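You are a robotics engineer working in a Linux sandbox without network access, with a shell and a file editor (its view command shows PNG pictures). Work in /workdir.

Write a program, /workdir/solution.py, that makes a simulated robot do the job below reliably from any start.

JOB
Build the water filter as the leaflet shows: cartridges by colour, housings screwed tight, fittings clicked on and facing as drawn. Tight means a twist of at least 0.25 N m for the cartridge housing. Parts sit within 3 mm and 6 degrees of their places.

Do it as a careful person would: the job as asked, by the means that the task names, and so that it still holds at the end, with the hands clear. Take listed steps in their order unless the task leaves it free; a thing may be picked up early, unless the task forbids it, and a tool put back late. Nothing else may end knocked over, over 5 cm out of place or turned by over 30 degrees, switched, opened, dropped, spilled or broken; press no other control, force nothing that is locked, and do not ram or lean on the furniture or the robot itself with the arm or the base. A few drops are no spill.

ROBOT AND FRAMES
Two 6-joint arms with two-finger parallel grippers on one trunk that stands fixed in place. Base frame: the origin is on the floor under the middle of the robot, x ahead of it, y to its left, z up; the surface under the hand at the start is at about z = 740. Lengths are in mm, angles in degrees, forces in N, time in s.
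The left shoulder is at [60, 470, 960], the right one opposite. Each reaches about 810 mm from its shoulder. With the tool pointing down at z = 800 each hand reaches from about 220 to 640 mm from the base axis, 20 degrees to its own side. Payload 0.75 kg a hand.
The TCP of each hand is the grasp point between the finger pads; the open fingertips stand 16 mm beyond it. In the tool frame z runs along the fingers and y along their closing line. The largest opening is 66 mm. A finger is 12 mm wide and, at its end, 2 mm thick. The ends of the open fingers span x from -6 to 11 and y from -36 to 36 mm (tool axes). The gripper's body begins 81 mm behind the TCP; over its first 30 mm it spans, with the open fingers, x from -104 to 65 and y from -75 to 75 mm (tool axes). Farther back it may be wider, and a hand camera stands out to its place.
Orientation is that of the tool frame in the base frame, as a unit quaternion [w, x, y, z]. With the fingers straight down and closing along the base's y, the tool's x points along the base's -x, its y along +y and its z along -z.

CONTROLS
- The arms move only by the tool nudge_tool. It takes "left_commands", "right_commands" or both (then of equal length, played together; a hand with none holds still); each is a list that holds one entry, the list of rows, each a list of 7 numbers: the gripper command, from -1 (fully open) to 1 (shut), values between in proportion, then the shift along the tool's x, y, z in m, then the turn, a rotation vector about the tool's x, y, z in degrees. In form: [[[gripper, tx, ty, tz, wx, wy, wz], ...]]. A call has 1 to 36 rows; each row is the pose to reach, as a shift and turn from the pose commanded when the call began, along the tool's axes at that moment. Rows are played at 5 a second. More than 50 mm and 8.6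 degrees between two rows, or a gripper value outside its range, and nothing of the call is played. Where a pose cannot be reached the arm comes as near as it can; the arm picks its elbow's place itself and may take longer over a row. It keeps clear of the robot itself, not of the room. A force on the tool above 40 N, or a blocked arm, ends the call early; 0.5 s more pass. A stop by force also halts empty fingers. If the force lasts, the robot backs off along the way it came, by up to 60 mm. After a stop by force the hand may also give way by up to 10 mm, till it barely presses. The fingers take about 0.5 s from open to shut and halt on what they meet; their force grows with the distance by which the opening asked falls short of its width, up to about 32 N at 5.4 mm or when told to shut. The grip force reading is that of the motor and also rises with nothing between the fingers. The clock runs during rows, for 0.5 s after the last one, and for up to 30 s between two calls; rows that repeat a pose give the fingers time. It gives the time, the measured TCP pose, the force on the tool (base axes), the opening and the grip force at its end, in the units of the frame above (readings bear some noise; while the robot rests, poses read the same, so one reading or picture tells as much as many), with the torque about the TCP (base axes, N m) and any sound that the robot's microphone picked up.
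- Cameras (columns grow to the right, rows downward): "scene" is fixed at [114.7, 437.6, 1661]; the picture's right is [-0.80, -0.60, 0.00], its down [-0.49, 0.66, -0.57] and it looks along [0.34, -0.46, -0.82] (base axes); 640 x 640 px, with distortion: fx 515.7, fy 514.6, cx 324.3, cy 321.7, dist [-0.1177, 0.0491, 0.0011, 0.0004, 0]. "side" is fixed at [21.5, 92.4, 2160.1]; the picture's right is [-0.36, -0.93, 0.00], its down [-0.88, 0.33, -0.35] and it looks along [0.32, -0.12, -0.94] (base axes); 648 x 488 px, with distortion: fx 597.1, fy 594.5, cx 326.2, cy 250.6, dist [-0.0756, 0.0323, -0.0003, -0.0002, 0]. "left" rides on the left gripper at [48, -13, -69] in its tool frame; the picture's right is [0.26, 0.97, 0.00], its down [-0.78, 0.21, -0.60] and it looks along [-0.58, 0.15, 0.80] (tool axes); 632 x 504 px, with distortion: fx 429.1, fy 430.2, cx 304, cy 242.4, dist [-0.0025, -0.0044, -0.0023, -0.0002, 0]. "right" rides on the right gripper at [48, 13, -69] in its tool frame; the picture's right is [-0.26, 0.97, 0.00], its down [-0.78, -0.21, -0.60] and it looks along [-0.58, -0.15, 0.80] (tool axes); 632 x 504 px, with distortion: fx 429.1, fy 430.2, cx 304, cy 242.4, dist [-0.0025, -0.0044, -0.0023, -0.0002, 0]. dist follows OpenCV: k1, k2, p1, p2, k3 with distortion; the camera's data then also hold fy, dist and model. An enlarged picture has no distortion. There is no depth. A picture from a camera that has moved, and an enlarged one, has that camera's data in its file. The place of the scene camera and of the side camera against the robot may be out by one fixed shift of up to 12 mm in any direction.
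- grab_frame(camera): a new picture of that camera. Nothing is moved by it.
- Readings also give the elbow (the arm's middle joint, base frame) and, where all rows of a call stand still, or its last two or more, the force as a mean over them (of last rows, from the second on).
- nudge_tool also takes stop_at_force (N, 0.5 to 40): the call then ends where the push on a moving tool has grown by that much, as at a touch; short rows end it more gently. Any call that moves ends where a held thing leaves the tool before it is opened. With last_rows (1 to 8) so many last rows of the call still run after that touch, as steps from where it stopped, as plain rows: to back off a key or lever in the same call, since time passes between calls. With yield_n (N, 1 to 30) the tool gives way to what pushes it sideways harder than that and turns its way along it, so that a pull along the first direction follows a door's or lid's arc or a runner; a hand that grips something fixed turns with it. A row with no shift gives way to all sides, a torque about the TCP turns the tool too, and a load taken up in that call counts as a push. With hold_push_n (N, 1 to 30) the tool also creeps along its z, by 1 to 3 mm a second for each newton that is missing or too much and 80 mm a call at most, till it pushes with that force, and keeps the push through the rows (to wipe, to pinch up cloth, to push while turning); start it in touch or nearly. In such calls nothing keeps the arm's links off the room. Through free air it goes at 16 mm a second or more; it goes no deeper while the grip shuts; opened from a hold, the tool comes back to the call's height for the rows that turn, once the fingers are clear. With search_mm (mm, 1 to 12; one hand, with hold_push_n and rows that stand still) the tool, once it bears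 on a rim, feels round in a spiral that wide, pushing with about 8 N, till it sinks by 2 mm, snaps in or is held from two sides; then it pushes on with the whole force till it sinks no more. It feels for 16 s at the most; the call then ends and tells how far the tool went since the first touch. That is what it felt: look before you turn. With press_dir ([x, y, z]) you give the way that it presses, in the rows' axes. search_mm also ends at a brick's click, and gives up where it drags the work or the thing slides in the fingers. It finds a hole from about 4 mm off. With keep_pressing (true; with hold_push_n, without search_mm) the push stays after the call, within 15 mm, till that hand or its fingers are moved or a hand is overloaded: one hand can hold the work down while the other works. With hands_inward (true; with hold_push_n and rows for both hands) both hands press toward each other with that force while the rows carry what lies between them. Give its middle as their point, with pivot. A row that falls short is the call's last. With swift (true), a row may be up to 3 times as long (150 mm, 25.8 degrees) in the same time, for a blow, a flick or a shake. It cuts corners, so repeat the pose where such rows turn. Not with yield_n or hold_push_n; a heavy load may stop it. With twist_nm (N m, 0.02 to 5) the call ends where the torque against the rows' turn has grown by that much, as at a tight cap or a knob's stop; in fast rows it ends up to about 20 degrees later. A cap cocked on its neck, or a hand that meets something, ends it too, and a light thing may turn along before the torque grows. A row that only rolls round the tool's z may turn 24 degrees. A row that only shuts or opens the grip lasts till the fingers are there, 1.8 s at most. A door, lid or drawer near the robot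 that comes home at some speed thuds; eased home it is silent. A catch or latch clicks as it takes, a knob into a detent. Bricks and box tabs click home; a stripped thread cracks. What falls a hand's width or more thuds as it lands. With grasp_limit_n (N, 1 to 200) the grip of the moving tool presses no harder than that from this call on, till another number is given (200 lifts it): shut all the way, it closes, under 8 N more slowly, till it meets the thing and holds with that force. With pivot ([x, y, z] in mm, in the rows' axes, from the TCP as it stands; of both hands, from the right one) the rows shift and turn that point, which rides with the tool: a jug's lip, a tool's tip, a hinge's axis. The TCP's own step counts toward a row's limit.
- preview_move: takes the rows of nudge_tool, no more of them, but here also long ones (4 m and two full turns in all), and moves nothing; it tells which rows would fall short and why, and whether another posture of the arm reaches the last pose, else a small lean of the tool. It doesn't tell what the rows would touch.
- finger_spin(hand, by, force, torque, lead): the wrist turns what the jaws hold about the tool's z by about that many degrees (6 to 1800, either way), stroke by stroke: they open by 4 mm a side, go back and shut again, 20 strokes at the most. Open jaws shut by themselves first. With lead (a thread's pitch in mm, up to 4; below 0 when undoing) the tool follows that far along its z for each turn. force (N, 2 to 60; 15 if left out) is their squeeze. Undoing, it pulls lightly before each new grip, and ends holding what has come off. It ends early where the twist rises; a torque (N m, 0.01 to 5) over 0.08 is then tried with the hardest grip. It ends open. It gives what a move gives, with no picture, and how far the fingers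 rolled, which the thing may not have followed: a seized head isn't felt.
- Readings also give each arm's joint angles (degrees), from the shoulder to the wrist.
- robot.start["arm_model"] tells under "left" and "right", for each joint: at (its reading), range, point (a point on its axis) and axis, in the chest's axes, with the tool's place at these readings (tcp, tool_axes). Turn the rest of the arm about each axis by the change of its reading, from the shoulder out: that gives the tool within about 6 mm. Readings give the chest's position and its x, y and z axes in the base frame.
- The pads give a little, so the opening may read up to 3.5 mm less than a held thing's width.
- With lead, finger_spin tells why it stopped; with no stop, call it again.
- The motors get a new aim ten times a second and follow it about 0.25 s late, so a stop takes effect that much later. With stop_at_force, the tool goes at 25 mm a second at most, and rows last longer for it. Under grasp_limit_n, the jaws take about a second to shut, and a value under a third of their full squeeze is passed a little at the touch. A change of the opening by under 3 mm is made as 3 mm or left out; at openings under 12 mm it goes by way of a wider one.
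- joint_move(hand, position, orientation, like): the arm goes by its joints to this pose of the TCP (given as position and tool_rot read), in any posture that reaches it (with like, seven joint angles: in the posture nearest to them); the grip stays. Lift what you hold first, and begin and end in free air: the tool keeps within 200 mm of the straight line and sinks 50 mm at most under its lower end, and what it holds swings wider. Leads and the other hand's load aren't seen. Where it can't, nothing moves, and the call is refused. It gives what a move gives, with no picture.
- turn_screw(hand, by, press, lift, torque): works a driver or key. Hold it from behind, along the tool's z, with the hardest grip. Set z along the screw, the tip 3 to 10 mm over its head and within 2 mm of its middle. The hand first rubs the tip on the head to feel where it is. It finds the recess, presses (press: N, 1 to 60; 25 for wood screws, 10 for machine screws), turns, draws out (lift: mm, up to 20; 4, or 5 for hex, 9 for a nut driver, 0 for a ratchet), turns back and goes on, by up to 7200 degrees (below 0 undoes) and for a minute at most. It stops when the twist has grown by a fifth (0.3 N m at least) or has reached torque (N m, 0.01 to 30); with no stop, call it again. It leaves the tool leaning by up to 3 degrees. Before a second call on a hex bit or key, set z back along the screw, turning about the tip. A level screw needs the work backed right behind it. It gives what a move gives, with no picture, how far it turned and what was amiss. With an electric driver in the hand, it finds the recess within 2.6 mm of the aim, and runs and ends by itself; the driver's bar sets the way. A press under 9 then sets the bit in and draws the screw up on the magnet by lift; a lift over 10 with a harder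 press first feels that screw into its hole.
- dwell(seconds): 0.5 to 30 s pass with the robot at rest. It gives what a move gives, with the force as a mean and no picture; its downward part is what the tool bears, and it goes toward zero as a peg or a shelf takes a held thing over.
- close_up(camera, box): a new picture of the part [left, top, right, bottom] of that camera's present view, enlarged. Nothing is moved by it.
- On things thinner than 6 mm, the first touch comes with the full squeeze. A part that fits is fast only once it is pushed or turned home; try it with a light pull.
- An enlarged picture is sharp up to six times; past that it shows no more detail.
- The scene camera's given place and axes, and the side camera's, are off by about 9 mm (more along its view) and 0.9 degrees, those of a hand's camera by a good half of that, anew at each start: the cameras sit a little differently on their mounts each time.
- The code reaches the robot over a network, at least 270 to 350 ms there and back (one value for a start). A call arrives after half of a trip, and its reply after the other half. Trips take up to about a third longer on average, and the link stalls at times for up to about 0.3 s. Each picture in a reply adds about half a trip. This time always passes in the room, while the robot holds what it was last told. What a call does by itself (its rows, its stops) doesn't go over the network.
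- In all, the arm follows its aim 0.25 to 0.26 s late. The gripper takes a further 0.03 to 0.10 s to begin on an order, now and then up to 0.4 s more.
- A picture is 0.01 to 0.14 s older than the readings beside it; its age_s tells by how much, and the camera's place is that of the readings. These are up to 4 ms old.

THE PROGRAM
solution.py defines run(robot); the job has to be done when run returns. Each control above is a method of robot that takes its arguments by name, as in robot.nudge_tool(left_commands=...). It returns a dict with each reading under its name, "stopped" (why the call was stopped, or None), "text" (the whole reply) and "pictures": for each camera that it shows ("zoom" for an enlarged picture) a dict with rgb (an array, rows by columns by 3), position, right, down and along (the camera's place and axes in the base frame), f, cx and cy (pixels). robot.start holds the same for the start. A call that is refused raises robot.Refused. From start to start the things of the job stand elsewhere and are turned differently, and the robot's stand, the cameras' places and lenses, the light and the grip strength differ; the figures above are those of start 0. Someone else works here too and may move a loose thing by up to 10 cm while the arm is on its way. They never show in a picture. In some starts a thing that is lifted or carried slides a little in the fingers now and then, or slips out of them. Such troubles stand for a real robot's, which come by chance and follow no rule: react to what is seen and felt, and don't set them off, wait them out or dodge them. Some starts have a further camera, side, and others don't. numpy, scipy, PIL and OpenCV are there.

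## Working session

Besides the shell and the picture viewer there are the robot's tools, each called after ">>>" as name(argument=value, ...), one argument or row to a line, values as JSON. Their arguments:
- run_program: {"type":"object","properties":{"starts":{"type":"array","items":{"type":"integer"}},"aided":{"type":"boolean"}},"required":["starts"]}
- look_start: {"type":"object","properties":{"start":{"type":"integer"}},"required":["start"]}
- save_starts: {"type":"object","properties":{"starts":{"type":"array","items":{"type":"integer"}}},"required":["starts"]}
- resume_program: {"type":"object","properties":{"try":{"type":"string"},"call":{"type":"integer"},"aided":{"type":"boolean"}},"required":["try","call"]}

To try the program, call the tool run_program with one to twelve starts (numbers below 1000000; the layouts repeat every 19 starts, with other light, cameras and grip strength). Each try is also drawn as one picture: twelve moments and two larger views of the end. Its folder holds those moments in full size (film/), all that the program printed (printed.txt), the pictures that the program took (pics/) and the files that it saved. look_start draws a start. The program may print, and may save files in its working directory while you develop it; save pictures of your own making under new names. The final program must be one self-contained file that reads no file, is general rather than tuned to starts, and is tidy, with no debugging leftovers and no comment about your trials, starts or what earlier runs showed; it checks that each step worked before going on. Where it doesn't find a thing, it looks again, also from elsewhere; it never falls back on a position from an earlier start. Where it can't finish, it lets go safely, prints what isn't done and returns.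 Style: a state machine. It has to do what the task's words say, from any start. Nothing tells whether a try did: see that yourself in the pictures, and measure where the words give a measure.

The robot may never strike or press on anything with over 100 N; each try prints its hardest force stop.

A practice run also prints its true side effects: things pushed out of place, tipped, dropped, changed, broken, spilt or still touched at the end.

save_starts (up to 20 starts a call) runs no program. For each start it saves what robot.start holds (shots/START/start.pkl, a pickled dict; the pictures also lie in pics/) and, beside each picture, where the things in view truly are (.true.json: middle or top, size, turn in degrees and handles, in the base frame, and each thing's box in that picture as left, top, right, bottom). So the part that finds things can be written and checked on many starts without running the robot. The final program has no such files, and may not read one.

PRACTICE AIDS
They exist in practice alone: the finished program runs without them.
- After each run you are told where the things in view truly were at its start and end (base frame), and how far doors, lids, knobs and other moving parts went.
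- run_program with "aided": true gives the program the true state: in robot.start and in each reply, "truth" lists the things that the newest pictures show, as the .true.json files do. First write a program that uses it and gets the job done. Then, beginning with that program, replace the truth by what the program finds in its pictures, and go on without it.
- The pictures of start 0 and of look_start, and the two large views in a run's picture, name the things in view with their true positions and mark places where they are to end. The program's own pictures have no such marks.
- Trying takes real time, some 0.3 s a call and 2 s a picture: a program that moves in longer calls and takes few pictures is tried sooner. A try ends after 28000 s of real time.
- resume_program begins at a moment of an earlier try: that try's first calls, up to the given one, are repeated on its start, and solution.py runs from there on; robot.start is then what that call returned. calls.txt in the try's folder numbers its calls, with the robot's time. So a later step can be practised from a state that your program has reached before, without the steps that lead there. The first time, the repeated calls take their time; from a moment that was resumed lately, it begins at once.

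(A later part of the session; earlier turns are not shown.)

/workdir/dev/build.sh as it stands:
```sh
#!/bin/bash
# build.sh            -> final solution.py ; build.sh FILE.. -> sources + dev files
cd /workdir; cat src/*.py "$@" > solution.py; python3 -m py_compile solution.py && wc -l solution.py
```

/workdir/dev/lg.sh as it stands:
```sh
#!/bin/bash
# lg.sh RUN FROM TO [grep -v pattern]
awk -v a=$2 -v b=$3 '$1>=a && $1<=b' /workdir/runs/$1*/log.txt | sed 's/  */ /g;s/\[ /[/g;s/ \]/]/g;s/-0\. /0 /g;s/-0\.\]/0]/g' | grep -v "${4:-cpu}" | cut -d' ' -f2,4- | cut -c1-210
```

```bash
cd /workdir && echo '{"mishaps":12}' > dev/cfg.json && dev/build.sh dev/h.py
cat dev/sm.sh
```

```text
2822 solution.py
#!/bin/bash
# sm.sh RUNPREFIX : summary of mishaps, presses and audit
for d in /workdir/runs/$1*/; do echo == $(basename $d) $(grep -h END $d/log.txt) "seal presses $(grep -c pressed $d/log.txt)" "transfers $(grep -c TRANSFER $d/log.txt)"; grep -h "MISHAP\|topped\|Error\|thud\|crack" $d/log.txt | sed 's/  */ /g' | cut -c1-120; grep -h AUDIT $d/log.txt | sed 's/[][]/ /g' | awk '{printf "%s q%s d%.1f z%s yaw %s | ", $4, substr($5,2), sqrt($7*$7+$8*$8), $9, $12} END {print ""}'; done
```

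>>> run_program(
  starts=[81,82,83,84,85,86,87,88],
)

```text
start 81: the program ran to its end; ended at 2658 s after 1118 calls; force stops 0; side effects: none; picture: runs/053_start81/film.png
truly, at the start (base frame, mm): water filter base middle [583.0, -162.0, 770.0], turned 90.0 degrees; housing seal middle [593.0, 283.0, 766.0], turned -75.0 degrees; sediment cartridge middle [320.0, 103.0, 782.0], turned 86.0 degrees; cartridge plug middle [316.0, 166.0, 750.0], turned 147.0 degrees; housing seal middle [611.0, 218.0, 766.0], turned -75.0 degrees; carbon cartridge middle [423.0, 27.0, 782.0], turned -97.0 degrees; cartridge plug middle [414.0, 210.0, 750.0], turned 96.0 degrees; housing seal middle [628.0, 152.0, 766.0], turned -75.0 degrees; resin cartridge middle [302.0, 232.0, 782.0], turned 177.0 degrees; cartridge plug middle [488.0, -103.0, 750.0], turned 169.0 degrees; inlet strainer middle [426.0, -97.0, 751.0], turned -122.0 degrees; chrome collar middle [478.0, -261.0, 744.0], turned 57.0 degrees; chrome collar middle [361.0, -176.0, 744.0], turned -149.0 degrees; cartridge housing middle [691.0, -410.0, 796.0], turned -88.0 degrees; cartridge housing middle [662.0, -534.0, 768.0], turned -150.0 degrees; cartridge housing middle [596.0, -430.0, 796.0], turned -87.0 degrees
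truly, at the end (base frame, mm): water filter base middle [578.0, -162.0, 770.0], turned 92.0 degrees; housing seal middle [576.0, -78.0, 772.0], turned -16.0 degrees; sediment cartridge middle [581.0, -246.0, 827.0], turned 98.0 degrees; cartridge plug middle [579.0, -162.0, 870.0], turned 129.0 degrees; housing seal middle [578.0, -162.0, 772.0], turned -58.0 degrees; carbon cartridge middle [579.0, -162.0, 827.0], turned -115.0 degrees; cartridge plug middle [582.0, -246.0, 870.0], turned -90.0 degrees; housing seal middle [581.0, -247.0, 772.0], turned -72.0 degrees; resin cartridge middle [577.0, -78.0, 827.0], turned 139.0 degrees; cartridge plug middle [577.0, -78.0, 870.0], turned -110.0 degrees; inlet strainer middle [552.0, -316.0, 783.0], turned 40.0 degrees; chrome collar middle [544.0, -11.0, 774.0], turned 117.0 degrees; chrome collar middle [604.0, -10.0, 774.0], turned -128.0 degrees; cartridge housing middle [578.0, -162.0, 831.0], turned -36.0 degrees; cartridge housing middle [581.0, -246.0, 831.0], turned -95.0 degrees; cartridge housing middle [576.0, -78.0, 831.0], turned -134.0 degrees
Setback: the plug is not where it was.
The water filter is built.
seated 19 of 19 calls 1118

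start 82: the program ran to its end; ended at 2452 s after 1011 calls; force stops 0; side effects: none; picture: runs/053_start82/film.png
truly, at the start (base frame, mm): water filter base middle [484.0, -99.0, 770.0], turned -90.0 degrees; housing seal middle [550.0, 308.0, 766.0], turned -95.0 degrees; sediment cartridge middle [353.0, 206.0, 782.0], turned 94.0 degrees; cartridge plug middle [337.0, 133.0, 750.0], turned 45.0 degrees; housing seal middle [544.0, 240.0, 766.0], turned -95.0 degrees; carbon cartridge middle [363.0, 71.0, 782.0], turned -160.0 degrees; cartridge plug middle [647.0, 249.0, 750.0], turned -17.0 degrees; housing seal middle [538.0, 172.0, 766.0], turned -95.0 degrees; resin cartridge middle [356.0, 278.0, 782.0], turned 144.0 degrees; cartridge plug middle [290.0, 101.0, 750.0], turned -64.0 degrees; inlet strainer middle [289.0, 6.0, 751.0], turned -154.0 degrees; chrome collar middle [593.0, -207.0, 744.0], turned 110.0 degrees; chrome collar middle [264.0, -154.0, 744.0], turned -46.0 degrees; cartridge housing middle [595.0, -316.0, 796.0], turned -67.0 degrees; cartridge housing middle [629.0, -432.0, 768.0], turned 162.0 degrees; cartridge housing middle [473.0, -345.0, 796.0], turned -92.0 degrees
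truly, at the end (base frame, mm): water filter base middle [480.0, -101.0, 770.0], turned -90.0 degrees; housing seal middle [480.0, -101.0, 772.0], turned -74.0 degrees; sediment cartridge middle [480.0, -17.0, 827.0], turned 35.0 degrees; cartridge plug middle [481.0, -101.0, 870.0], turned 26.0 degrees; housing seal middle [480.0, -16.0, 772.0], turned -43.0 degrees; carbon cartridge middle [480.0, -101.0, 827.0], turned -180.0 degrees; cartridge plug middle [480.0, -185.0, 870.0], turned -57.0 degrees; housing seal middle [480.0, -185.0, 772.0], turned -36.0 degrees; resin cartridge middle [480.0, -185.0, 827.0], turned -75.0 degrees; cartridge plug middle [480.0, -16.0, 870.0], turned -124.0 degrees; inlet strainer middle [510.0, 51.0, 783.0], turned -134.0 degrees; chrome collar middle [451.0, -253.0, 774.0], turned 88.0 degrees; chrome collar middle [510.0, -253.0, 774.0], turned -104.0 degrees; cartridge housing middle [480.0, -17.0, 831.0], turned -134.0 degrees; cartridge housing middle [480.0, -185.0, 831.0], turned -135.0 degrees; cartridge housing middle [480.0, -101.0, 831.0], turned -177.0 degrees
Setback: the plug is not where it was.
The water filter is built.
seated 19 of 19 calls 1011

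start 83: the program ran to its end; ended at 2459 s after 1032 calls; force stops 0; side effects: none; picture: runs/053_start83/film.png
truly, at the start (base frame, mm): water filter base middle [490.0, -200.0, 770.0], turned -90.0 degrees; housing seal middle [525.0, 243.0, 766.0], turned -84.0 degrees; sediment cartridge middle [271.0, 18.0, 782.0], turned -65.0 degrees; cartridge plug middle [302.0, 131.0, 750.0], turned -137.0 degrees; housing seal middle [532.0, 176.0, 766.0], turned -84.0 degrees; carbon cartridge middle [343.0, -25.0, 782.0], turned 10.0 degrees; cartridge plug middle [308.0, 78.0, 750.0], turned -137.0 degrees; housing seal middle [540.0, 108.0, 766.0], turned -84.0 degrees; resin cartridge middle [390.0, 51.0, 782.0], turned 155.0 degrees; cartridge plug middle [349.0, 192.0, 750.0], turned -136.0 degrees; inlet strainer middle [391.0, -18.0, 751.0], turned 100.0 degrees; chrome collar middle [379.0, -265.0, 744.0], turned -69.0 degrees; chrome collar middle [387.0, -189.0, 744.0], turned 39.0 degrees; cartridge housing middle [668.0, -453.0, 768.0], turned -110.0 degrees; cartridge housing middle [470.0, -647.0, 768.0], turned 123.0 degrees; cartridge housing middle [445.0, -448.0, 768.0], turned -176.0 degrees
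truly, at the end (base frame, mm): water filter base middle [486.0, -202.0, 770.0], turned -91.0 degrees; housing seal middle [488.0, -117.0, 772.0], turned -57.0 degrees; sediment cartridge middle [488.0, -118.0, 827.0], turned 35.0 degrees; cartridge plug middle [487.0, -201.0, 870.0], turned -167.0 degrees; housing seal middle [486.0, -202.0, 772.0], turned -65.0 degrees; carbon cartridge middle [487.0, -201.0, 827.0], turned 121.0 degrees; cartridge plug middle [488.0, -118.0, 870.0], turned -168.0 degrees; housing seal middle [486.0, -286.0, 772.0], turned -109.0 degrees; resin cartridge middle [486.0, -285.0, 827.0], turned 174.0 degrees; cartridge plug middle [485.0, -285.0, 870.0], turned -136.0 degrees; chrome collar middle [455.0, -354.0, 774.0], turned 79.0 degrees; chrome collar middle [515.0, -354.0, 774.0], turned 129.0 degrees; cartridge housing middle [486.0, -202.0, 831.0], turned 169.0 degrees; cartridge housing middle [488.0, -118.0, 831.0], turned 164.0 degrees; cartridge housing middle [485.0, -286.0, 831.0], turned -65.0 degrees; inlet elbow middle [518.0, -42.0, 792.0], turned -90.0 degrees
The water filter is built.
seated 19 of 19 calls 1032

start 84: the program ran to its end; ended at 2212 s after 927 calls; force stops 0; side effects: none; picture: runs/053_start84/film.png
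truly, at the start (base frame, mm): water filter base middle [490.0, 0.0, 770.0], turned -90.0 degrees; housing seal middle [530.0, 400.0, 766.0], turned -87.0 degrees; sediment cartridge middle [283.0, 218.0, 782.0], turned -47.0 degrees; cartridge plug middle [505.0, 475.0, 750.0], turned 99.0 degrees; housing seal middle [533.0, 332.0, 766.0], turned -87.0 degrees; carbon cartridge middle [365.0, 133.0, 782.0], turned 51.0 degrees; cartridge plug middle [359.0, 455.0, 750.0], turned 101.0 degrees; housing seal middle [536.0, 264.0, 766.0], turned -87.0 degrees; resin cartridge middle [392.0, 315.0, 782.0], turned -94.0 degrees; cartridge plug middle [732.0, 392.0, 750.0], turned -20.0 degrees; inlet strainer middle [308.0, 48.0, 751.0], turned 114.0 degrees; chrome collar middle [359.0, 62.0, 744.0], turned 94.0 degrees; chrome collar middle [356.0, -435.0, 744.0], turned -122.0 degrees; cartridge housing middle [564.0, -252.0, 768.0], turned -19.0 degrees; cartridge housing middle [583.0, -399.0, 768.0], turned 106.0 degrees; cartridge housing middle [390.0, -226.0, 796.0], turned -90.0 degrees
truly, at the end (base frame, mm): water filter base middle [489.0, -1.0, 770.0], turned -90.0 degrees; housing seal middle [488.0, 83.0, 772.0], turned 99.0 degrees; sediment cartridge middle [489.0, 82.0, 827.0], turned 173.0 degrees; cartridge plug middle [488.0, -2.0, 870.0], turned -21.0 degrees; housing seal middle [489.0, -2.0, 772.0], turned -78.0 degrees; carbon cartridge middle [488.0, -1.0, 827.0], turned -49.0 degrees; housing seal middle [488.0, -85.0, 772.0], turned -69.0 degrees; resin cartridge middle [488.0, -86.0, 827.0], turned 67.0 degrees; cartridge plug middle [489.0, -86.0, 870.0], turned -70.0 degrees; inlet strainer middle [519.0, 150.0, 783.0], turned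 166.0 degrees; chrome collar middle [459.0, -154.0, 774.0], turned 23.0 degrees; chrome collar middle [519.0, -154.0, 774.0], turned 64.0 degrees; cartridge housing middle [489.0, -85.0, 831.0], turned 172.0 degrees; cartridge housing middle [489.0, 83.0, 831.0], turned -177.0 degrees; cartridge housing middle [489.0, -1.0, 831.0], turned 120.0 degrees; inlet elbow middle [519.0, 159.0, 792.0], turned -88.0 degrees
The water filter is built.
seated 19 of 19 calls 927

start 85: the program ran to its end; ended at 2694 s after 1134 calls; force stops 0; side effects: none; picture: runs/053_start85/film.png
truly, at the start (base frame, mm): water filter base middle [517.0, -49.0, 770.0], turned -91.0 degrees; housing seal middle [635.0, 367.0, 766.0], turned -104.0 degrees; sediment cartridge middle [333.0, 173.0, 782.0], turned -174.0 degrees; cartridge plug middle [387.0, 141.0, 750.0], turned -124.0 degrees; housing seal middle [619.0, 301.0, 766.0], turned -104.0 degrees; carbon cartridge middle [320.0, -19.0, 782.0], turned -68.0 degrees; cartridge plug middle [613.0, 79.0, 750.0], turned 140.0 degrees; housing seal middle [603.0, 235.0, 766.0], turned -104.0 degrees; resin cartridge middle [449.0, 177.0, 782.0], turned 42.0 degrees; cartridge plug middle [309.0, 77.0, 750.0], turned -149.0 degrees; inlet strainer middle [347.0, 249.0, 751.0], turned -30.0 degrees; chrome collar middle [380.0, -505.0, 744.0], turned 165.0 degrees; chrome collar middle [515.0, -287.0, 744.0], turned -109.0 degrees; cartridge housing middle [642.0, -205.0, 796.0], turned -94.0 degrees; cartridge housing middle [749.0, -331.0, 768.0], turned -50.0 degrees; cartridge housing middle [398.0, -189.0, 796.0], turned -75.0 degrees
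truly, at the end (base frame, mm): water filter base middle [513.0, -52.0, 770.0], turned -91.0 degrees; housing seal middle [513.0, -52.0, 772.0], turned 165.0 degrees; sediment cartridge middle [515.0, 32.0, 827.0], turned -152.0 degrees; cartridge plug middle [515.0, 32.0, 870.0], turned -104.0 degrees; housing seal middle [513.0, -136.0, 772.0], turned 159.0 degrees; carbon cartridge middle [514.0, -52.0, 827.0], turned -138.0 degrees; cartridge plug middle [513.0, -135.0, 870.0], turned -129.0 degrees; housing seal middle [514.0, 32.0, 772.0], turned -65.0 degrees; resin cartridge middle [513.0, -136.0, 827.0], turned -107.0 degrees; cartridge plug middle [514.0, -52.0, 870.0], turned -179.0 degrees; inlet strainer middle [546.0, 99.0, 783.0], turned 139.0 degrees; chrome collar middle [542.0, -204.0, 774.0], turned 64.0 degrees; chrome collar middle [482.0, -203.0, 774.0], turned 110.0 degrees; cartridge housing middle [513.0, -52.0, 831.0], turned -51.0 degrees; cartridge housing middle [512.0, -136.0, 831.0], turned -119.0 degrees; cartridge housing middle [514.0, 32.0, 831.0], turned -135.0 degrees
Setback: the faucet is not where it was.
The water filter is built.
seated 19 of 19 calls 1134

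start 86: the program ran to its end; ended at 2654 s after 1144 calls; force stops 0; side effects: none; picture: runs/053_start86/film.png
truly, at the start (base frame, mm): water filter base middle [490.0, -100.0, 770.0], turned -90.0 degrees; housing seal middle [537.0, 284.0, 766.0], turned -91.0 degrees; sediment cartridge middle [275.0, 135.0, 782.0], turned 70.0 degrees; cartridge plug middle [403.0, 90.0, 750.0], turned -173.0 degrees; housing seal middle [535.0, 216.0, 766.0], turned -91.0 degrees; carbon cartridge middle [289.0, -100.0, 782.0], turned -153.0 degrees; cartridge plug middle [369.0, 145.0, 750.0], turned 96.0 degrees; housing seal middle [534.0, 148.0, 766.0], turned -91.0 degrees; resin cartridge middle [371.0, 223.0, 782.0], turned 123.0 degrees; cartridge plug middle [633.0, 112.0, 750.0], turned 58.0 degrees; inlet strainer middle [282.0, 226.0, 751.0], turned 84.0 degrees; chrome collar middle [572.0, -490.0, 744.0], turned 82.0 degrees; chrome collar middle [363.0, -81.0, 744.0], turned -178.0 degrees; cartridge housing middle [590.0, -363.0, 768.0], turned -113.0 degrees; cartridge housing middle [656.0, -506.0, 768.0], turned -67.0 degrees; cartridge housing middle [362.0, -256.0, 796.0], turned -113.0 degrees
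truly, at the end (base frame, mm): water filter base middle [481.0, -102.0, 770.0], turned -89.0 degrees; housing seal middle [481.0, -102.0, 772.0], turned -38.0 degrees; sediment cartridge middle [479.0, -18.0, 827.0], turned 42.0 degrees; cartridge plug middle [479.0, -19.0, 870.0], turned 120.0 degrees; housing seal middle [479.0, -19.0, 772.0], turned -62.0 degrees; carbon cartridge middle [480.0, -102.0, 827.0], turned 170.0 degrees; cartridge plug middle [480.0, -102.0, 870.0], turned 100.0 degrees; housing seal middle [483.0, -186.0, 772.0], turned 37.0 degrees; resin cartridge middle [483.0, -186.0, 827.0], turned -35.0 degrees; cartridge plug middle [483.0, -186.0, 870.0], turned 121.0 degrees; inlet strainer middle [506.0, 51.0, 783.0], turned -59.0 degrees; chrome collar middle [455.0, -254.0, 774.0], turned -106.0 degrees; chrome collar middle [515.0, -253.0, 774.0], turned -64.0 degrees; cartridge housing middle [481.0, -102.0, 831.0], turned -177.0 degrees; cartridge housing middle [483.0, -186.0, 831.0], turned 164.0 degrees; cartridge housing middle [479.0, -18.0, 831.0], turned -61.0 degrees
Setback: the collar is not where it was.
The water filter is built.
seated 19 of 19 calls 1144

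start 87: the program ran to its end; ended at 2883 s after 1224 calls; force stops 0; side effects: none; picture: runs/053_start87/film.png
truly, at the start (base frame, mm): water filter base middle [490.0, 0.0, 770.0], turned -90.0 degrees; housing seal middle [576.0, 376.0, 766.0], turned -94.0 degrees; sediment cartridge middle [389.0, 243.0, 782.0], turned -84.0 degrees; cartridge plug middle [376.0, 332.0, 750.0], turned 167.0 degrees; housing seal middle [571.0, 308.0, 766.0], turned -94.0 degrees; carbon cartridge middle [311.0, 99.0, 782.0], turned -122.0 degrees; cartridge plug middle [273.0, 332.0, 750.0], turned -148.0 degrees; housing seal middle [565.0, 241.0, 766.0], turned -94.0 degrees; resin cartridge middle [396.0, 404.0, 782.0], turned -54.0 degrees; cartridge plug middle [606.0, 74.0, 750.0], turned -138.0 degrees; inlet strainer middle [622.0, 164.0, 751.0], turned 171.0 degrees; chrome collar middle [488.0, -404.0, 744.0], turned -82.0 degrees; chrome collar middle [697.0, -427.0, 744.0], turned 115.0 degrees; cartridge housing middle [619.0, -208.0, 768.0], turned 65.0 degrees; cartridge housing middle [676.0, -318.0, 768.0], turned 6.0 degrees; cartridge housing middle [387.0, -243.0, 796.0], turned -84.0 degrees
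truly, at the end (base frame, mm): water filter base middle [486.0, -3.0, 770.0], turned -90.0 degrees; housing seal middle [486.0, -3.0, 772.0], turned -75.0 degrees; sediment cartridge middle [487.0, 81.0, 827.0], turned -155.0 degrees; cartridge plug middle [487.0, 81.0, 870.0], turned 7.0 degrees; housing seal middle [486.0, -87.0, 772.0], turned -83.0 degrees; carbon cartridge middle [486.0, -2.0, 827.0], turned -144.0 degrees; cartridge plug middle [487.0, -2.0, 870.0], turned 63.0 degrees; housing seal middle [486.0, 81.0, 772.0], turned -93.0 degrees; resin cartridge middle [486.0, -87.0, 827.0], turned 169.0 degrees; cartridge plug middle [486.0, -87.0, 870.0], turned -115.0 degrees; inlet strainer middle [517.0, 149.0, 783.0], turned 78.0 degrees; chrome collar middle [516.0, -155.0, 774.0], turned 78.0 degrees; chrome collar middle [455.0, -154.0, 774.0], turned -145.0 degrees; cartridge housing middle [487.0, 81.0, 831.0], turned 72.0 degrees; cartridge housing middle [486.0, -87.0, 831.0], turned -92.0 degrees; cartridge housing middle [486.0, -3.0, 831.0], turned 17.0 degrees
Setback: the plug does not go on.
Setback: the plug is not where it was.
Setback: stopped in row 6 (left hand): the held thing left the tool; the commanded pose is now the measured one.
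The water filter is built.
seated 19 of 19 calls 1224

start 88: the program ran to its end; ended at 2634 s after 1096 calls; force stops 0; side effects: none; picture: runs/053_start88/film.png
truly, at the start (base frame, mm): water filter base middle [525.0, -140.0, 770.0], turned -92.0 degrees; housing seal middle [593.0, 281.0, 766.0], turned -68.0 degrees; sediment cartridge middle [385.0, -7.0, 782.0], turned 132.0 degrees; cartridge plug middle [378.0, 273.0, 750.0], turned -104.0 degrees; housing seal middle [619.0, 218.0, 766.0], turned -68.0 degrees; carbon cartridge middle [419.0, -105.0, 782.0], turned 127.0 degrees; cartridge plug middle [672.0, -133.0, 750.0], turned -96.0 degrees; housing seal middle [644.0, 155.0, 766.0], turned -68.0 degrees; resin cartridge middle [363.0, 147.0, 782.0], turned 144.0 degrees; cartridge plug middle [363.0, 213.0, 750.0], turned -112.0 degrees; inlet strainer middle [626.0, -98.0, 751.0], turned 162.0 degrees; chrome collar middle [344.0, -425.0, 744.0], turned 11.0 degrees; chrome collar middle [644.0, -265.0, 744.0], turned -30.0 degrees; cartridge housing middle [697.0, -450.0, 768.0], turned -26.0 degrees; cartridge housing middle [735.0, -556.0, 768.0], turned -9.0 degrees; cartridge housing middle [483.0, -388.0, 796.0], turned -65.0 degrees
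truly, at the end (base frame, mm): water filter base middle [516.0, -143.0, 770.0], turned -92.0 degrees; housing seal middle [517.0, -143.0, 772.0], turned -160.0 degrees; sediment cartridge middle [520.0, -59.0, 827.0], turned 108.0 degrees; cartridge plug middle [520.0, -59.0, 870.0], turned -56.0 degrees; housing seal middle [513.0, -226.0, 772.0], turned -102.0 degrees; carbon cartridge middle [516.0, -143.0, 827.0], turned 113.0 degrees; cartridge plug middle [513.0, -226.0, 870.0], turned -56.0 degrees; housing seal middle [520.0, -59.0, 772.0], turned -69.0 degrees; resin cartridge middle [513.0, -226.0, 827.0], turned 152.0 degrees; cartridge plug middle [516.0, -143.0, 870.0], turned 87.0 degrees; inlet strainer middle [552.0, 8.0, 783.0], turned 167.0 degrees; chrome collar middle [540.0, -296.0, 774.0], turned -144.0 degrees; chrome collar middle [480.0, -293.0, 774.0], turned 8.0 degrees; cartridge housing middle [516.0, -143.0, 831.0], turned 160.0 degrees; cartridge housing middle [513.0, -227.0, 831.0], turned -66.0 degrees; cartridge housing middle [520.0, -59.0, 831.0], turned 13.0 degrees
The water filter is built.
seated 19 of 19 calls 1096
```

```bash
cd /workdir && dev/sm.sh 053 | cut -c1-200
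```

```text
== 053_start81 1118 2658 END seated 19 mishaps 1 seal presses 2 transfers 28
 394 975 MISHAP pick the plug is not where it was
 850 2009 !! stopped in row 6 (right hand): it sank and bears again, or is held from two sides; the commanded pose is no
 875 2068 topped gauge right lean 10 click True [1.7 1. 0.2] [13.1 2.7 22.1]
 933 2207 topped elbow right lean 10 click True [3.2 2.6 0.1] [ 5.1 1.6 17.4]
cap q0.92 d0.5 z-0.2 yaw -0. | faucet q0.71 d0.9 z-0. yaw -0.1 | gauge q0.85 d0.9 z-0.7 yaw -0.5 | elbow q0.86 d1.0 z-0.7 yaw -0.2 | 
== 053_start82 1011 2452 END seated 19 mishaps 1 seal presses 1 transfers 28
 290 726 MISHAP pick the plug is not where it was
 729 1766 topped elbow left lean 20 click True [ 4.5 -1.9 1.4] [ 9.7 -9.9 17.5]
 809 1979 topped gauge left lean 10 click True [ 0.2 -1.2 0.6] [ 6.6 -7. 19.9]
cap q0.83 d0.3 z-0.4 yaw 0. | faucet q0.81 d0.2 z-0.1 yaw 0.2 | gauge q0.80 d0.8 z0. yaw -1.2 | elbow q0.88 d1.2 z-0.2 yaw 0.7 | 
== 053_start83 1032 2459 END seated 19 mishaps 0 seal presses 2 transfers 26
 561 1321 !! stopped in row 6 (right hand): it sank and bears again, or is held from two sides; the commanded pose is no
 720 1684 !! stopped in row 6 (left hand): it sank and bears again, or is held from two sides; the commanded pose is now
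 743 1743 topped elbow left lean 39 click True [ 1.3 -3.1 3.8] [ 0.7 -1.6 13.9]
 828 1963 topped gauge right lean 20 click True [5.5 0.4 2.1] [ 4.8 7.6 17.6]
cap q0.78 d0.2 z-0.4 yaw 0. | faucet q0.74 d1.0 z0.1 yaw -0.1 | gauge q0.80 d0.9 z-0.7 yaw 0.5 | elbow q0.89 d2.4 z-0.7 yaw 0.9 | 
== 053_start84 927 2212 END seated 19 mishaps 0 seal presses 1 transfers 24
 679 1613 topped elbow left lean 10 click True [ 1.2 -3.5 -0. ] [ 6.1 -2. 21. ]
 741 1763 topped gauge left lean 0 click True [ 1. -2. -0.4] [ 6.3 -4.7 25.8]
cap q0.84 d0.4 z-0.6 yaw 0. | faucet q0.73 d0.4 z-0.4 yaw -0.1 | gauge q0.84 d1.1 z-0.4 yaw 0.2 | elbow q0.88 d0.4 z-0.5 yaw 1.8 | 
== 053_start85 1134 2694 END seated 19 mishaps 1 seal presses 1 transfers 30
 824 1930 topped elbow left lean 20 click True [ 2.3 -2.6 1.6] [ 8.6 -6. 15.4]
 908 2150 topped gauge left lean 10 click True [ 1.2 -3.4 1.1] [ 8.6 -6.7 22.9]
 972 2292 MISHAP pick the faucet is not where it was
cap q0.85 d0.8 z0.6 yaw -0. | faucet q0.76 d0.6 z-0.1 yaw -0.1 | gauge q0.83 d6.3 z0.1 yaw -0.2 | elbow q0.86 d6.2 z0.3 yaw -0.2 | 
== 053_start86 1144 2654 END seated 19 mishaps 1 seal presses 3 transfers 28
 818 1890 !! stopped in row 6 (left hand): it sank and bears again, or is held from two sides; the commanded pose is now
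 849 1960 topped elbow left lean 20 click True [ 3.6 -4.4 1.4] [ 5.6 -4. 17.8]
 923 2142 topped gauge left lean 10 click True [ 2. -1.3 1.1] [ 5.3 -6.4 18.9]
 932 2169 MISHAP pick the collar is not where it was
cap q0.89 d1.4 z-0.7 yaw 0. | faucet q0.75 d0.9 z-0.5 yaw 0.6 | gauge q0.81 d0.3 z-0.7 yaw -0.4 | elbow q0.90 d0.7 z-0.6 yaw 0.1 | 
== 053_start87 1224 2883 END seated 19 mishaps 3 seal presses 1 transfers 30
 243 550 !! stopped in row 2 (left hand): the force on the tool changed by as much as was asked; the commanded pose now 
 261 592 !! stopped in row 2 (left hand): the force on the tool changed by as much as was asked; the commanded pose now 
 279 635 !! stopped in row 2 (left hand): the force on the tool changed by as much as was asked; the commanded pose now 
 286 644 MISHAP mount the plug does not go on
 296 666 MISHAP set_down the plug is not where it was
 699 1631 !! stopped in row 2 (right hand): the force on the tool changed by as much as was asked; the commanded pose no
 714 1669 !! stopped in row 2 (right hand): the force on the tool changed by as much as was asked; the commanded pose no
 904 2109 topped elbow left lean 10 click True [ 1.7 -2.4 1.5] [ 3.3 -0.7 16.4]
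 917 2158 !! stopped in row 6 (left hand): the held thing left the tool; the commanded pose is now the measured one
 917 2158 MISHAP pick stopped in row 6 (left hand): the held thing left the tool; the commanded pose is now the measured
 999 2363 topped gauge left lean 0 click True [1. 0.2 0.2] [-1.9 1.7 22.7]
cap q0.80 d0.6 z-0.5 yaw -0. | faucet q0.75 d0.3 z-0.8 yaw 0.8 | gauge q0.82 d0.7 z-0.2 yaw -1.2 | elbow q0.91 d1.3 z-0. yaw -1.3 | 
== 053_start88 1096 2633 END seated 19 mishaps 0 seal presses 1 transfers 31
 515 1246 !! stopped in row 2 (right hand): the force on the tool changed by as much as was asked; the commanded pose no
 817 1966 topped elbow left lean 40 click True [2.1 0.1 3. ] [ 2.1 -4.5 13.9]
 889 2153 topped gauge right lean 29 click True [ 2.3 -0.7 1.5] [ 2.6 1.2 14.3]
 971 2330 !! stopped in row 6 (right hand): it sank and bears again, or is held from two sides; the commanded pose is no
cap q0.87 d0.7 z-0.6 yaw -0. | faucet q0.76 d0.8 z-0.2 yaw -0.6 | gauge q0.82 d1.0 z-1.1 yaw -0.8 | elbow q0.87 d0.9 z-0.7 yaw -0.1 | 
```

```bash
cd /workdir && grep AUDIT runs/053_start85/log.txt; grep "locate" runs/053_start85/log.txt | tail -5; dev/lg.sh 053_start87 222 345 | cut -c1-130 | grep -v "bring\|jaws" | head -90
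```

```text
1123  2645 AUDIT cap q0.85 s1.00 [-0.5  0.6  0.6  0.4  3.7 -0. ]
1123  2645 AUDIT faucet q0.76 s2.84 [ 0.5 -0.4 -0.1  0.1  0.3 -0.1]
1133  2684 AUDIT gauge q0.83 s3.87 [ 4.4 -4.5  0.1 -0.3  0.4 -0.2]
1133  2684 AUDIT elbow q0.86 s3.27 [ 3.9 -4.8  0.3 -0.2  1.1 -0.2]
 980  2315   locate q0.77 s0.59 [ 0.1 -0.2  0.2  0.1 -0.2  0.1] 
 988  2337   locate q0.00 s0.00 [0. 0. 0. 0. 0. 0.] 
1056  2496   locate q0.84 s1.22 [ 0.6  1.  -1.1 -0.  -0.4  0.1] 
1085  2556   locate q0.79 s0.47 [ 0.2 -0.4 -0.4  0.  -0.   0.1] 
1113  2614   locate q0.80 s0.47 [ 0.3 -0.2  0.   0.   0.  -0. ] 
222 load plug q0.88 s0.91 [0 0 -0.2 0. 0 0] w 22.1
222 host base q0.94 s0.28 n1 [0 -0.1 0.3 -0.1 -0.1 0]
222 rel [1.6 -1.4 32.4 0.3 0.3 -0.1]
227 load plug q0.85 s0.91 [0. 0 0 0. 0 0] w 22.1
227 host base q0.95 s0.27 n1 [0.3 -0.5 0.2 0 -0.1 0.]
227 rel [-2.7 0.4 18.2 -0.3 -0.3 -0.1]
231 lower 6.9 F0.0 [0.9 -0.2 10.6 0 -0.3 -0.1] F [2.2 -1.1 3.7] w 22.1
233 load plug q0.91 s0.91 [0 0 -0.1 0. 0 0] w 22.1
233 host base q0.95 s0.28 n1 [0 -0.3 -0.1 0 -0.1 0]
233 rel [0.4 -1.7 19.5 -0.2 0.1 0]
236 lower 8.7 F0.0 [1.4 -0.8 11.4 -0.5 -0.5 0.2] F [-2.6 2.2 2.2] w 22.1
237 lower 3.2 F0.0 [2. -1.2 10.9 -0.9 -0.7 0.2] F [5.4 -5.3 12.2] w 22.1
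239 load plug q0.92 s0.91 [0. 0 -0.1 0. 0 0] w 22.1
239 host base q0.95 s0.27 n1 [-0.3 -0.4 -0.2 0 -0.1 -0.1]
239 rel [-1.9 -1.6 19.9 -0.4 -0.3 0.3]
241 lower 6.3 F0.0 [1.6 0.4 10.3 -0.3 -0.2 0.1] F [-3.2 2.6 5.8] w 22.1
242 !! the left tool went since the first touch: [4.9, -1.1, -1.1]
243 !! stopped in row 2 (left hand): the force on the tool changed by as much as was asked; the commanded pose now lies on the row
243 SEEK [4.8 -1.4 -1.4]
245 load plug q0.92 s0.91 [0 0. -0.1 0. 0 0] w 21.8
245 host base q0.95 s0.27 n1 [-0.1 -0.4 0 0 -0.1 0]
245 rel [0.3 0.3 14.4 0. 0.1 0.2]
246 lower 8.9 F0.0 [0 -2.3 11.2 -0.3 -0.4 -0.4] F [0.7 -1.7 6.1] w 21.8
247 lower 3.4 F0.0 [2.1 -3. 10.5 -0.9 -0.8 0] F [2.5 -2.3 12.] w 21.8
249 load plug q0.88 s0.91 [0. 0. -0.1 0. 0 0.] w 21.8
249 host base q0.95 s0.27 n1 [-0.3 -0.1 -0.1 0 -0.1 -0.1]
249 rel [-0.1 0. 15.9 -0.1 -0.4 -0.1]
254 lower 5.4 F0.0 [1.1 -3.3 10.7 -0.8 -0.4 0.2] F [5.2 -6. 10.6] w 21.8
256 load plug q0.85 s0.91 [0. 0. 0 0 0 0.] w 21.8
256 host base q0.96 s0.28 n1 [-0.1 -0.3 0.2 0 -0.1 0]
256 rel [1.9 0.8 20.2 -0.3 -0.4 -0.1]
258 lower 7.2 F0.0 [-0.5 1. 9.4 0.2 0.1 0.] F [0.7 -0.3 4.] w 21.8
259 lower 1.7 F0.0 [1.3 0. 8.5 -0.2 -0.3 0.2] F [0.6 -0.5 6.1] w 21.8
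260 !! the left tool went since the first touch: [5.0, -1.3, 0.3]
261 !! stopped in row 2 (left hand): the force on the tool changed by as much as was asked; the commanded pose now lies on the row
261 SEEK [5. -1.5 -0.7]
263 load plug q0.92 s0.91 [-0.1 0.2 0. 0 0 0.] w 21.6
263 host base q0.96 s0.28 n1 [-0.2 -0.2 0. 0 -0.1 -0.1]
263 rel [-0.2 -0.3 16.8 0 -0.4 -0.2]
268 lower 5.7 F0.0 [1.2 -3.1 11.5 -0.5 -0.3 -0.1] F [1.4 -0.8 7.1] w 21.4
270 load plug q0.89 s0.85 [0. 0. 0. 0 0 0.] w 21.4
270 host base q0.95 s0.27 n1 [-0.1 -0.4 -0.1 0 -0.1 -0.1]
270 rel [0.7 2. 15. 0.2 0.2 0.]
271 lower 9.5 F0.0 [2.6 -1.2 10.5 -0.4 -0.3 0.1] F [3.5 -2.4 7.] w 21.4
272 lower 4.0 F0.0 [2.9 -3.3 9.9 -0.7 -0.8 0.1] F [3.5 -2.9 9.7] w 21.4
274 load plug q0.85 s0.85 [0 0 0. 0. 0 0] w 21.4
274 host base q0.95 s0.27 n1 [-0.2 -0.2 -0.2 0 -0.1 -0.1]
274 rel [-0.4 -2.3 17.4 -0.2 -0.4 0.1]
277 lower 6.6 F0.0 [-0.7 -0.9 10.8 -0.4 -0.2 -0.1] F [-4.3 4.9 5.4] w 21.4
278 !! the left tool went since the first touch: [-5.3, -1.5, -1.6]
279 !! stopped in row 2 (left hand): the force on the tool changed by as much as was asked; the commanded pose now lies on the row
279 SEEK [-4.6 -0.7 -2.1]
281 load plug q0.89 s0.85 [0 0 0 0. 0 0] w 21.4
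281 host base q0.95 s0.26 n1 [-0.2 -0.1 0.2 0. -0.1 0]
281 rel [-1.5 0.7 11.1 0.2 0.4 0]
284 lower 6.6 F0.0 [1.3 -1.1 10.6 -0.3 -0.1 0.] F [1. -1. 5.2] w 21.4
286 load plug q0.85 s0.85 [0. 0. 0. 0. 0 0.] w 21.4
286 host base q0.95 s0.27 n1 [-0.2 -0.3 -0.1 0 -0.1 -0.1]
286 rel [-0.1 0.7 16.2 0.4 0.2 0.]
286 MISHAP mount the plug does not go on
286 RECOVER
290 load plug q0.98 s0.85 [0.2 -0.3 0.1 0. 0 0] w 21.4
292 lower -3.0 F0.0 [-0.3 -0.3 0.5 0. 0. 0.4] F [-7.7 0.2 11.8] w 21.4
296 observe plug q0.86 s1.00 n6 [5.1 -8.9 -0.6 63.3 -112.9 123.7]
296 MISHAP set_down the plug is not where it was
296 RECOVER
304 locate q0.78 s0.87 [0 -0.3 0.3 0.1 -0.1 0] 
304 SEARCH
313 locate q0.19 s0.02 [2.9 2.4 0. 0 0. 1.] 
313 check plug False q0.00 s0.00 [0. 0. 0. 0. 0. 0.]
313 find [('plug', [384.0, 491.0, 750.0])]
313 TRANSFER plug left from [277. 331. 749.] tilt 0 at 16 lean 25 w 22.8 -> SEAT [491. -2. 860.] tilt 0 lean 25 cost 1.0
316 observe plug q0.84 s1.00 n1 [0.2 0 -0.1 0 0. 0]
323 load plug q0.96 s0.71 [0.1 0.6 0.1 0. 0. 0] w 21.4
325 load plug q1.00 s0.71 [-0.2 0.1 0 0. 0. 0] w 21.4
325 host base q0.94 s0.24 n1 [0.1 0.2 0.5 0 0 0]
325 rel [-3.3 0.4 31. 0.2 0.2 0.]
330 load plug q0.99 s0.71 [0. 0 0 0 0. 0.] w 21.4
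330 host base q0.92 s0.23 n1 [0.2 -0.1 1. -0.1 0 -0.1]
330 rel [0.1 -0.4 15. 0.1 -0.1 -0.3]
331 lower 9.5 F0.0 [0.4 -0.3 10.2 0.1 0 -0.2] F [1.2 -1.2 2.7] w 21.4
332 lower 4.0 F0.0 [0.2 -0.2 5.5 0.1 0 -0.1] F [1.5 -2. 2.7] w 21.4
333 lower -1.5 F0.0 [0.2 0.2 1. 0.1 -0.1 -0.1] F [2. -1.8 2.6] w 21.4
334 lower -2.0 F0.0 [-0.2 0.4 -0.6 0.1 0 -0.2] F [1.6 -1.6 1.7] w 21.4
335 lower -3.0 F5 [0 0.5 -1. 0.2 0. 0.3] F [2.2 -3.4 10.7] w 21.4
339 host base q0.90 s0.34 n1 [-0.2 0.5 0.5 0.1 0.1 0]
339 check plug True q0.97 s1.00 [-0.1 -0.2 -0.2 -0.5 -0.4 0.]
339 TRANSFER plug left from [384. 491. 750.] tilt 89 at 16 lean 34 w 22.8 -> SEAT [492. 82. 860.] tilt 0 lean 55 cost 2.2
343 observe plug q0.79 s1.00 n1 [-1. 1. 0.2 0.4 0.2 -0.2]
```

View /workdir/runs/053_start85/audit.jpg

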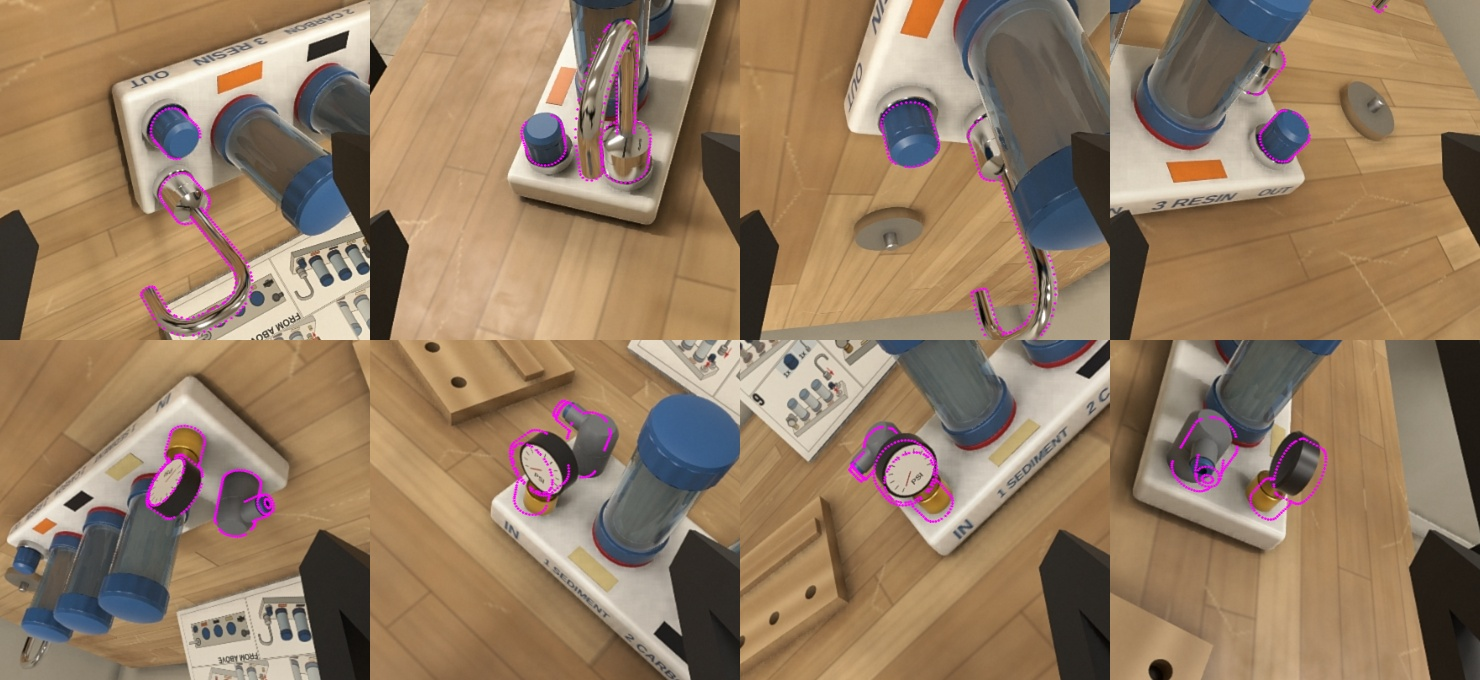

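```bash
cd /workdir && grep "TRANSFER" runs/053_start87/log.txt | sed -n 4,12p | cut -c1-150; dev/lg.sh 053_start87 210 222 | cut -c1-130; cd runs/053_start87; python3 - <<'E'
import cv2,numpy as np,glob
ims=[]
for n in (215,220,227,233,245,281,286,330):
    f=glob.glob(f'p{n:04d}*.jpg')
    if not f: print('none',n); continue
    im=cv2.imread(f[0])[90:330,200:440]; ims.append(cv2.resize(im,(400,400),interpolation=cv2.INTER_CUBIC))
while len(ims)%4: ims.append(ims[0]*0)
cv2.imwrite('/workdir/v/a.png',np.vstack([np.hstack(ims[k:k+4]) for k in range(0,len(ims),4)]))
E
```

```text
 135   317 TRANSFER carbon right from [313.  98. 782.] tilt 0 at 68 lean 25 w 36 -> SEAT [491.  -2. 785.] tilt 0 lean 25 cost 0.5
 162   368 TRANSFER sediment left from [391. 242. 782.] tilt 0 at 68 lean 10 w 36 -> SEAT [492.  82. 785.] tilt 0 lean 10 cost 0.1
 185   414 TRANSFER resin left from [398. 402. 781.] tilt 0 at 69 lean 45 w 36 -> SEAT [491. -86. 785.] tilt 0 lean 45 cost 2.1
 208   460 TRANSFER plug left from [376. 330. 750.] tilt 50 at 17 lean 20 w 22.8 -> SEAT [491.  -2. 860.] tilt 0 lean 30 cost 0.9
 211   470 TRANSFER plug left from [377. 331. 749.] tilt 36 at 16 lean 6 w 22.8 -> SEAT [491.  -2. 860.] tilt 0 lean 30 cost 0.8
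 313   706 TRANSFER plug left from [277. 331. 749.] tilt 0 at 16 lean 25 w 22.8 -> SEAT [491.  -2. 860.] tilt 0 lean 25 cost 1.0
 339   756 TRANSFER plug left from [384. 491. 750.] tilt 89 at 16 lean 34 w 22.8 -> SEAT [492.  82. 860.] tilt 0 lean 55 cost 2.2
 363   809 TRANSFER plug left from [608.  72. 749.] tilt 0 at 18 lean 40 w 22.8 -> SEAT [491. -86. 860.] tilt 0 lean 40 cost 3.2
 389   868 TRANSFER housing right from [ 388. -244.  796.] tilt 0 at 95 lean 25 w 55.0 -> SEAT [491.  -2. 778.] tilt 0 lean 25 cost 0.6
211 observe plug q0.78 s1.00 n12 [1.3 1.1 -1.9 -2.4 -14.7 -3.8]
211 TRANSFER plug left from [377. 331. 749.] tilt 36 at 16 lean 6 w 22.8 -> SEAT [491. -2. 860.] tilt 0 lean 30 cost 0.8
212 jaws 35 -> 35.1 [1.1 -0.2 0.2]
214 observe plug q0.68 s1.00 n12 [-3.1 -1. -0.9 7.2 -0.5 -4.6]
217 jaws 0 -> 22.1 [0 0.5 -0.4]
219 load plug q0.57/0.78 s0.91 [3.3 0.2 3.5 0.2 0. -0.1] w 22.1
222 load plug q0.88 s0.91 [0 0 -0.2 0. 0 0] w 22.1
222 host base q0.94 s0.28 n1 [0 -0.1 0.3 -0.1 -0.1 0]
222 rel [1.6 -1.4 32.4 0.3 0.3 -0.1]
none 215
none 220
```

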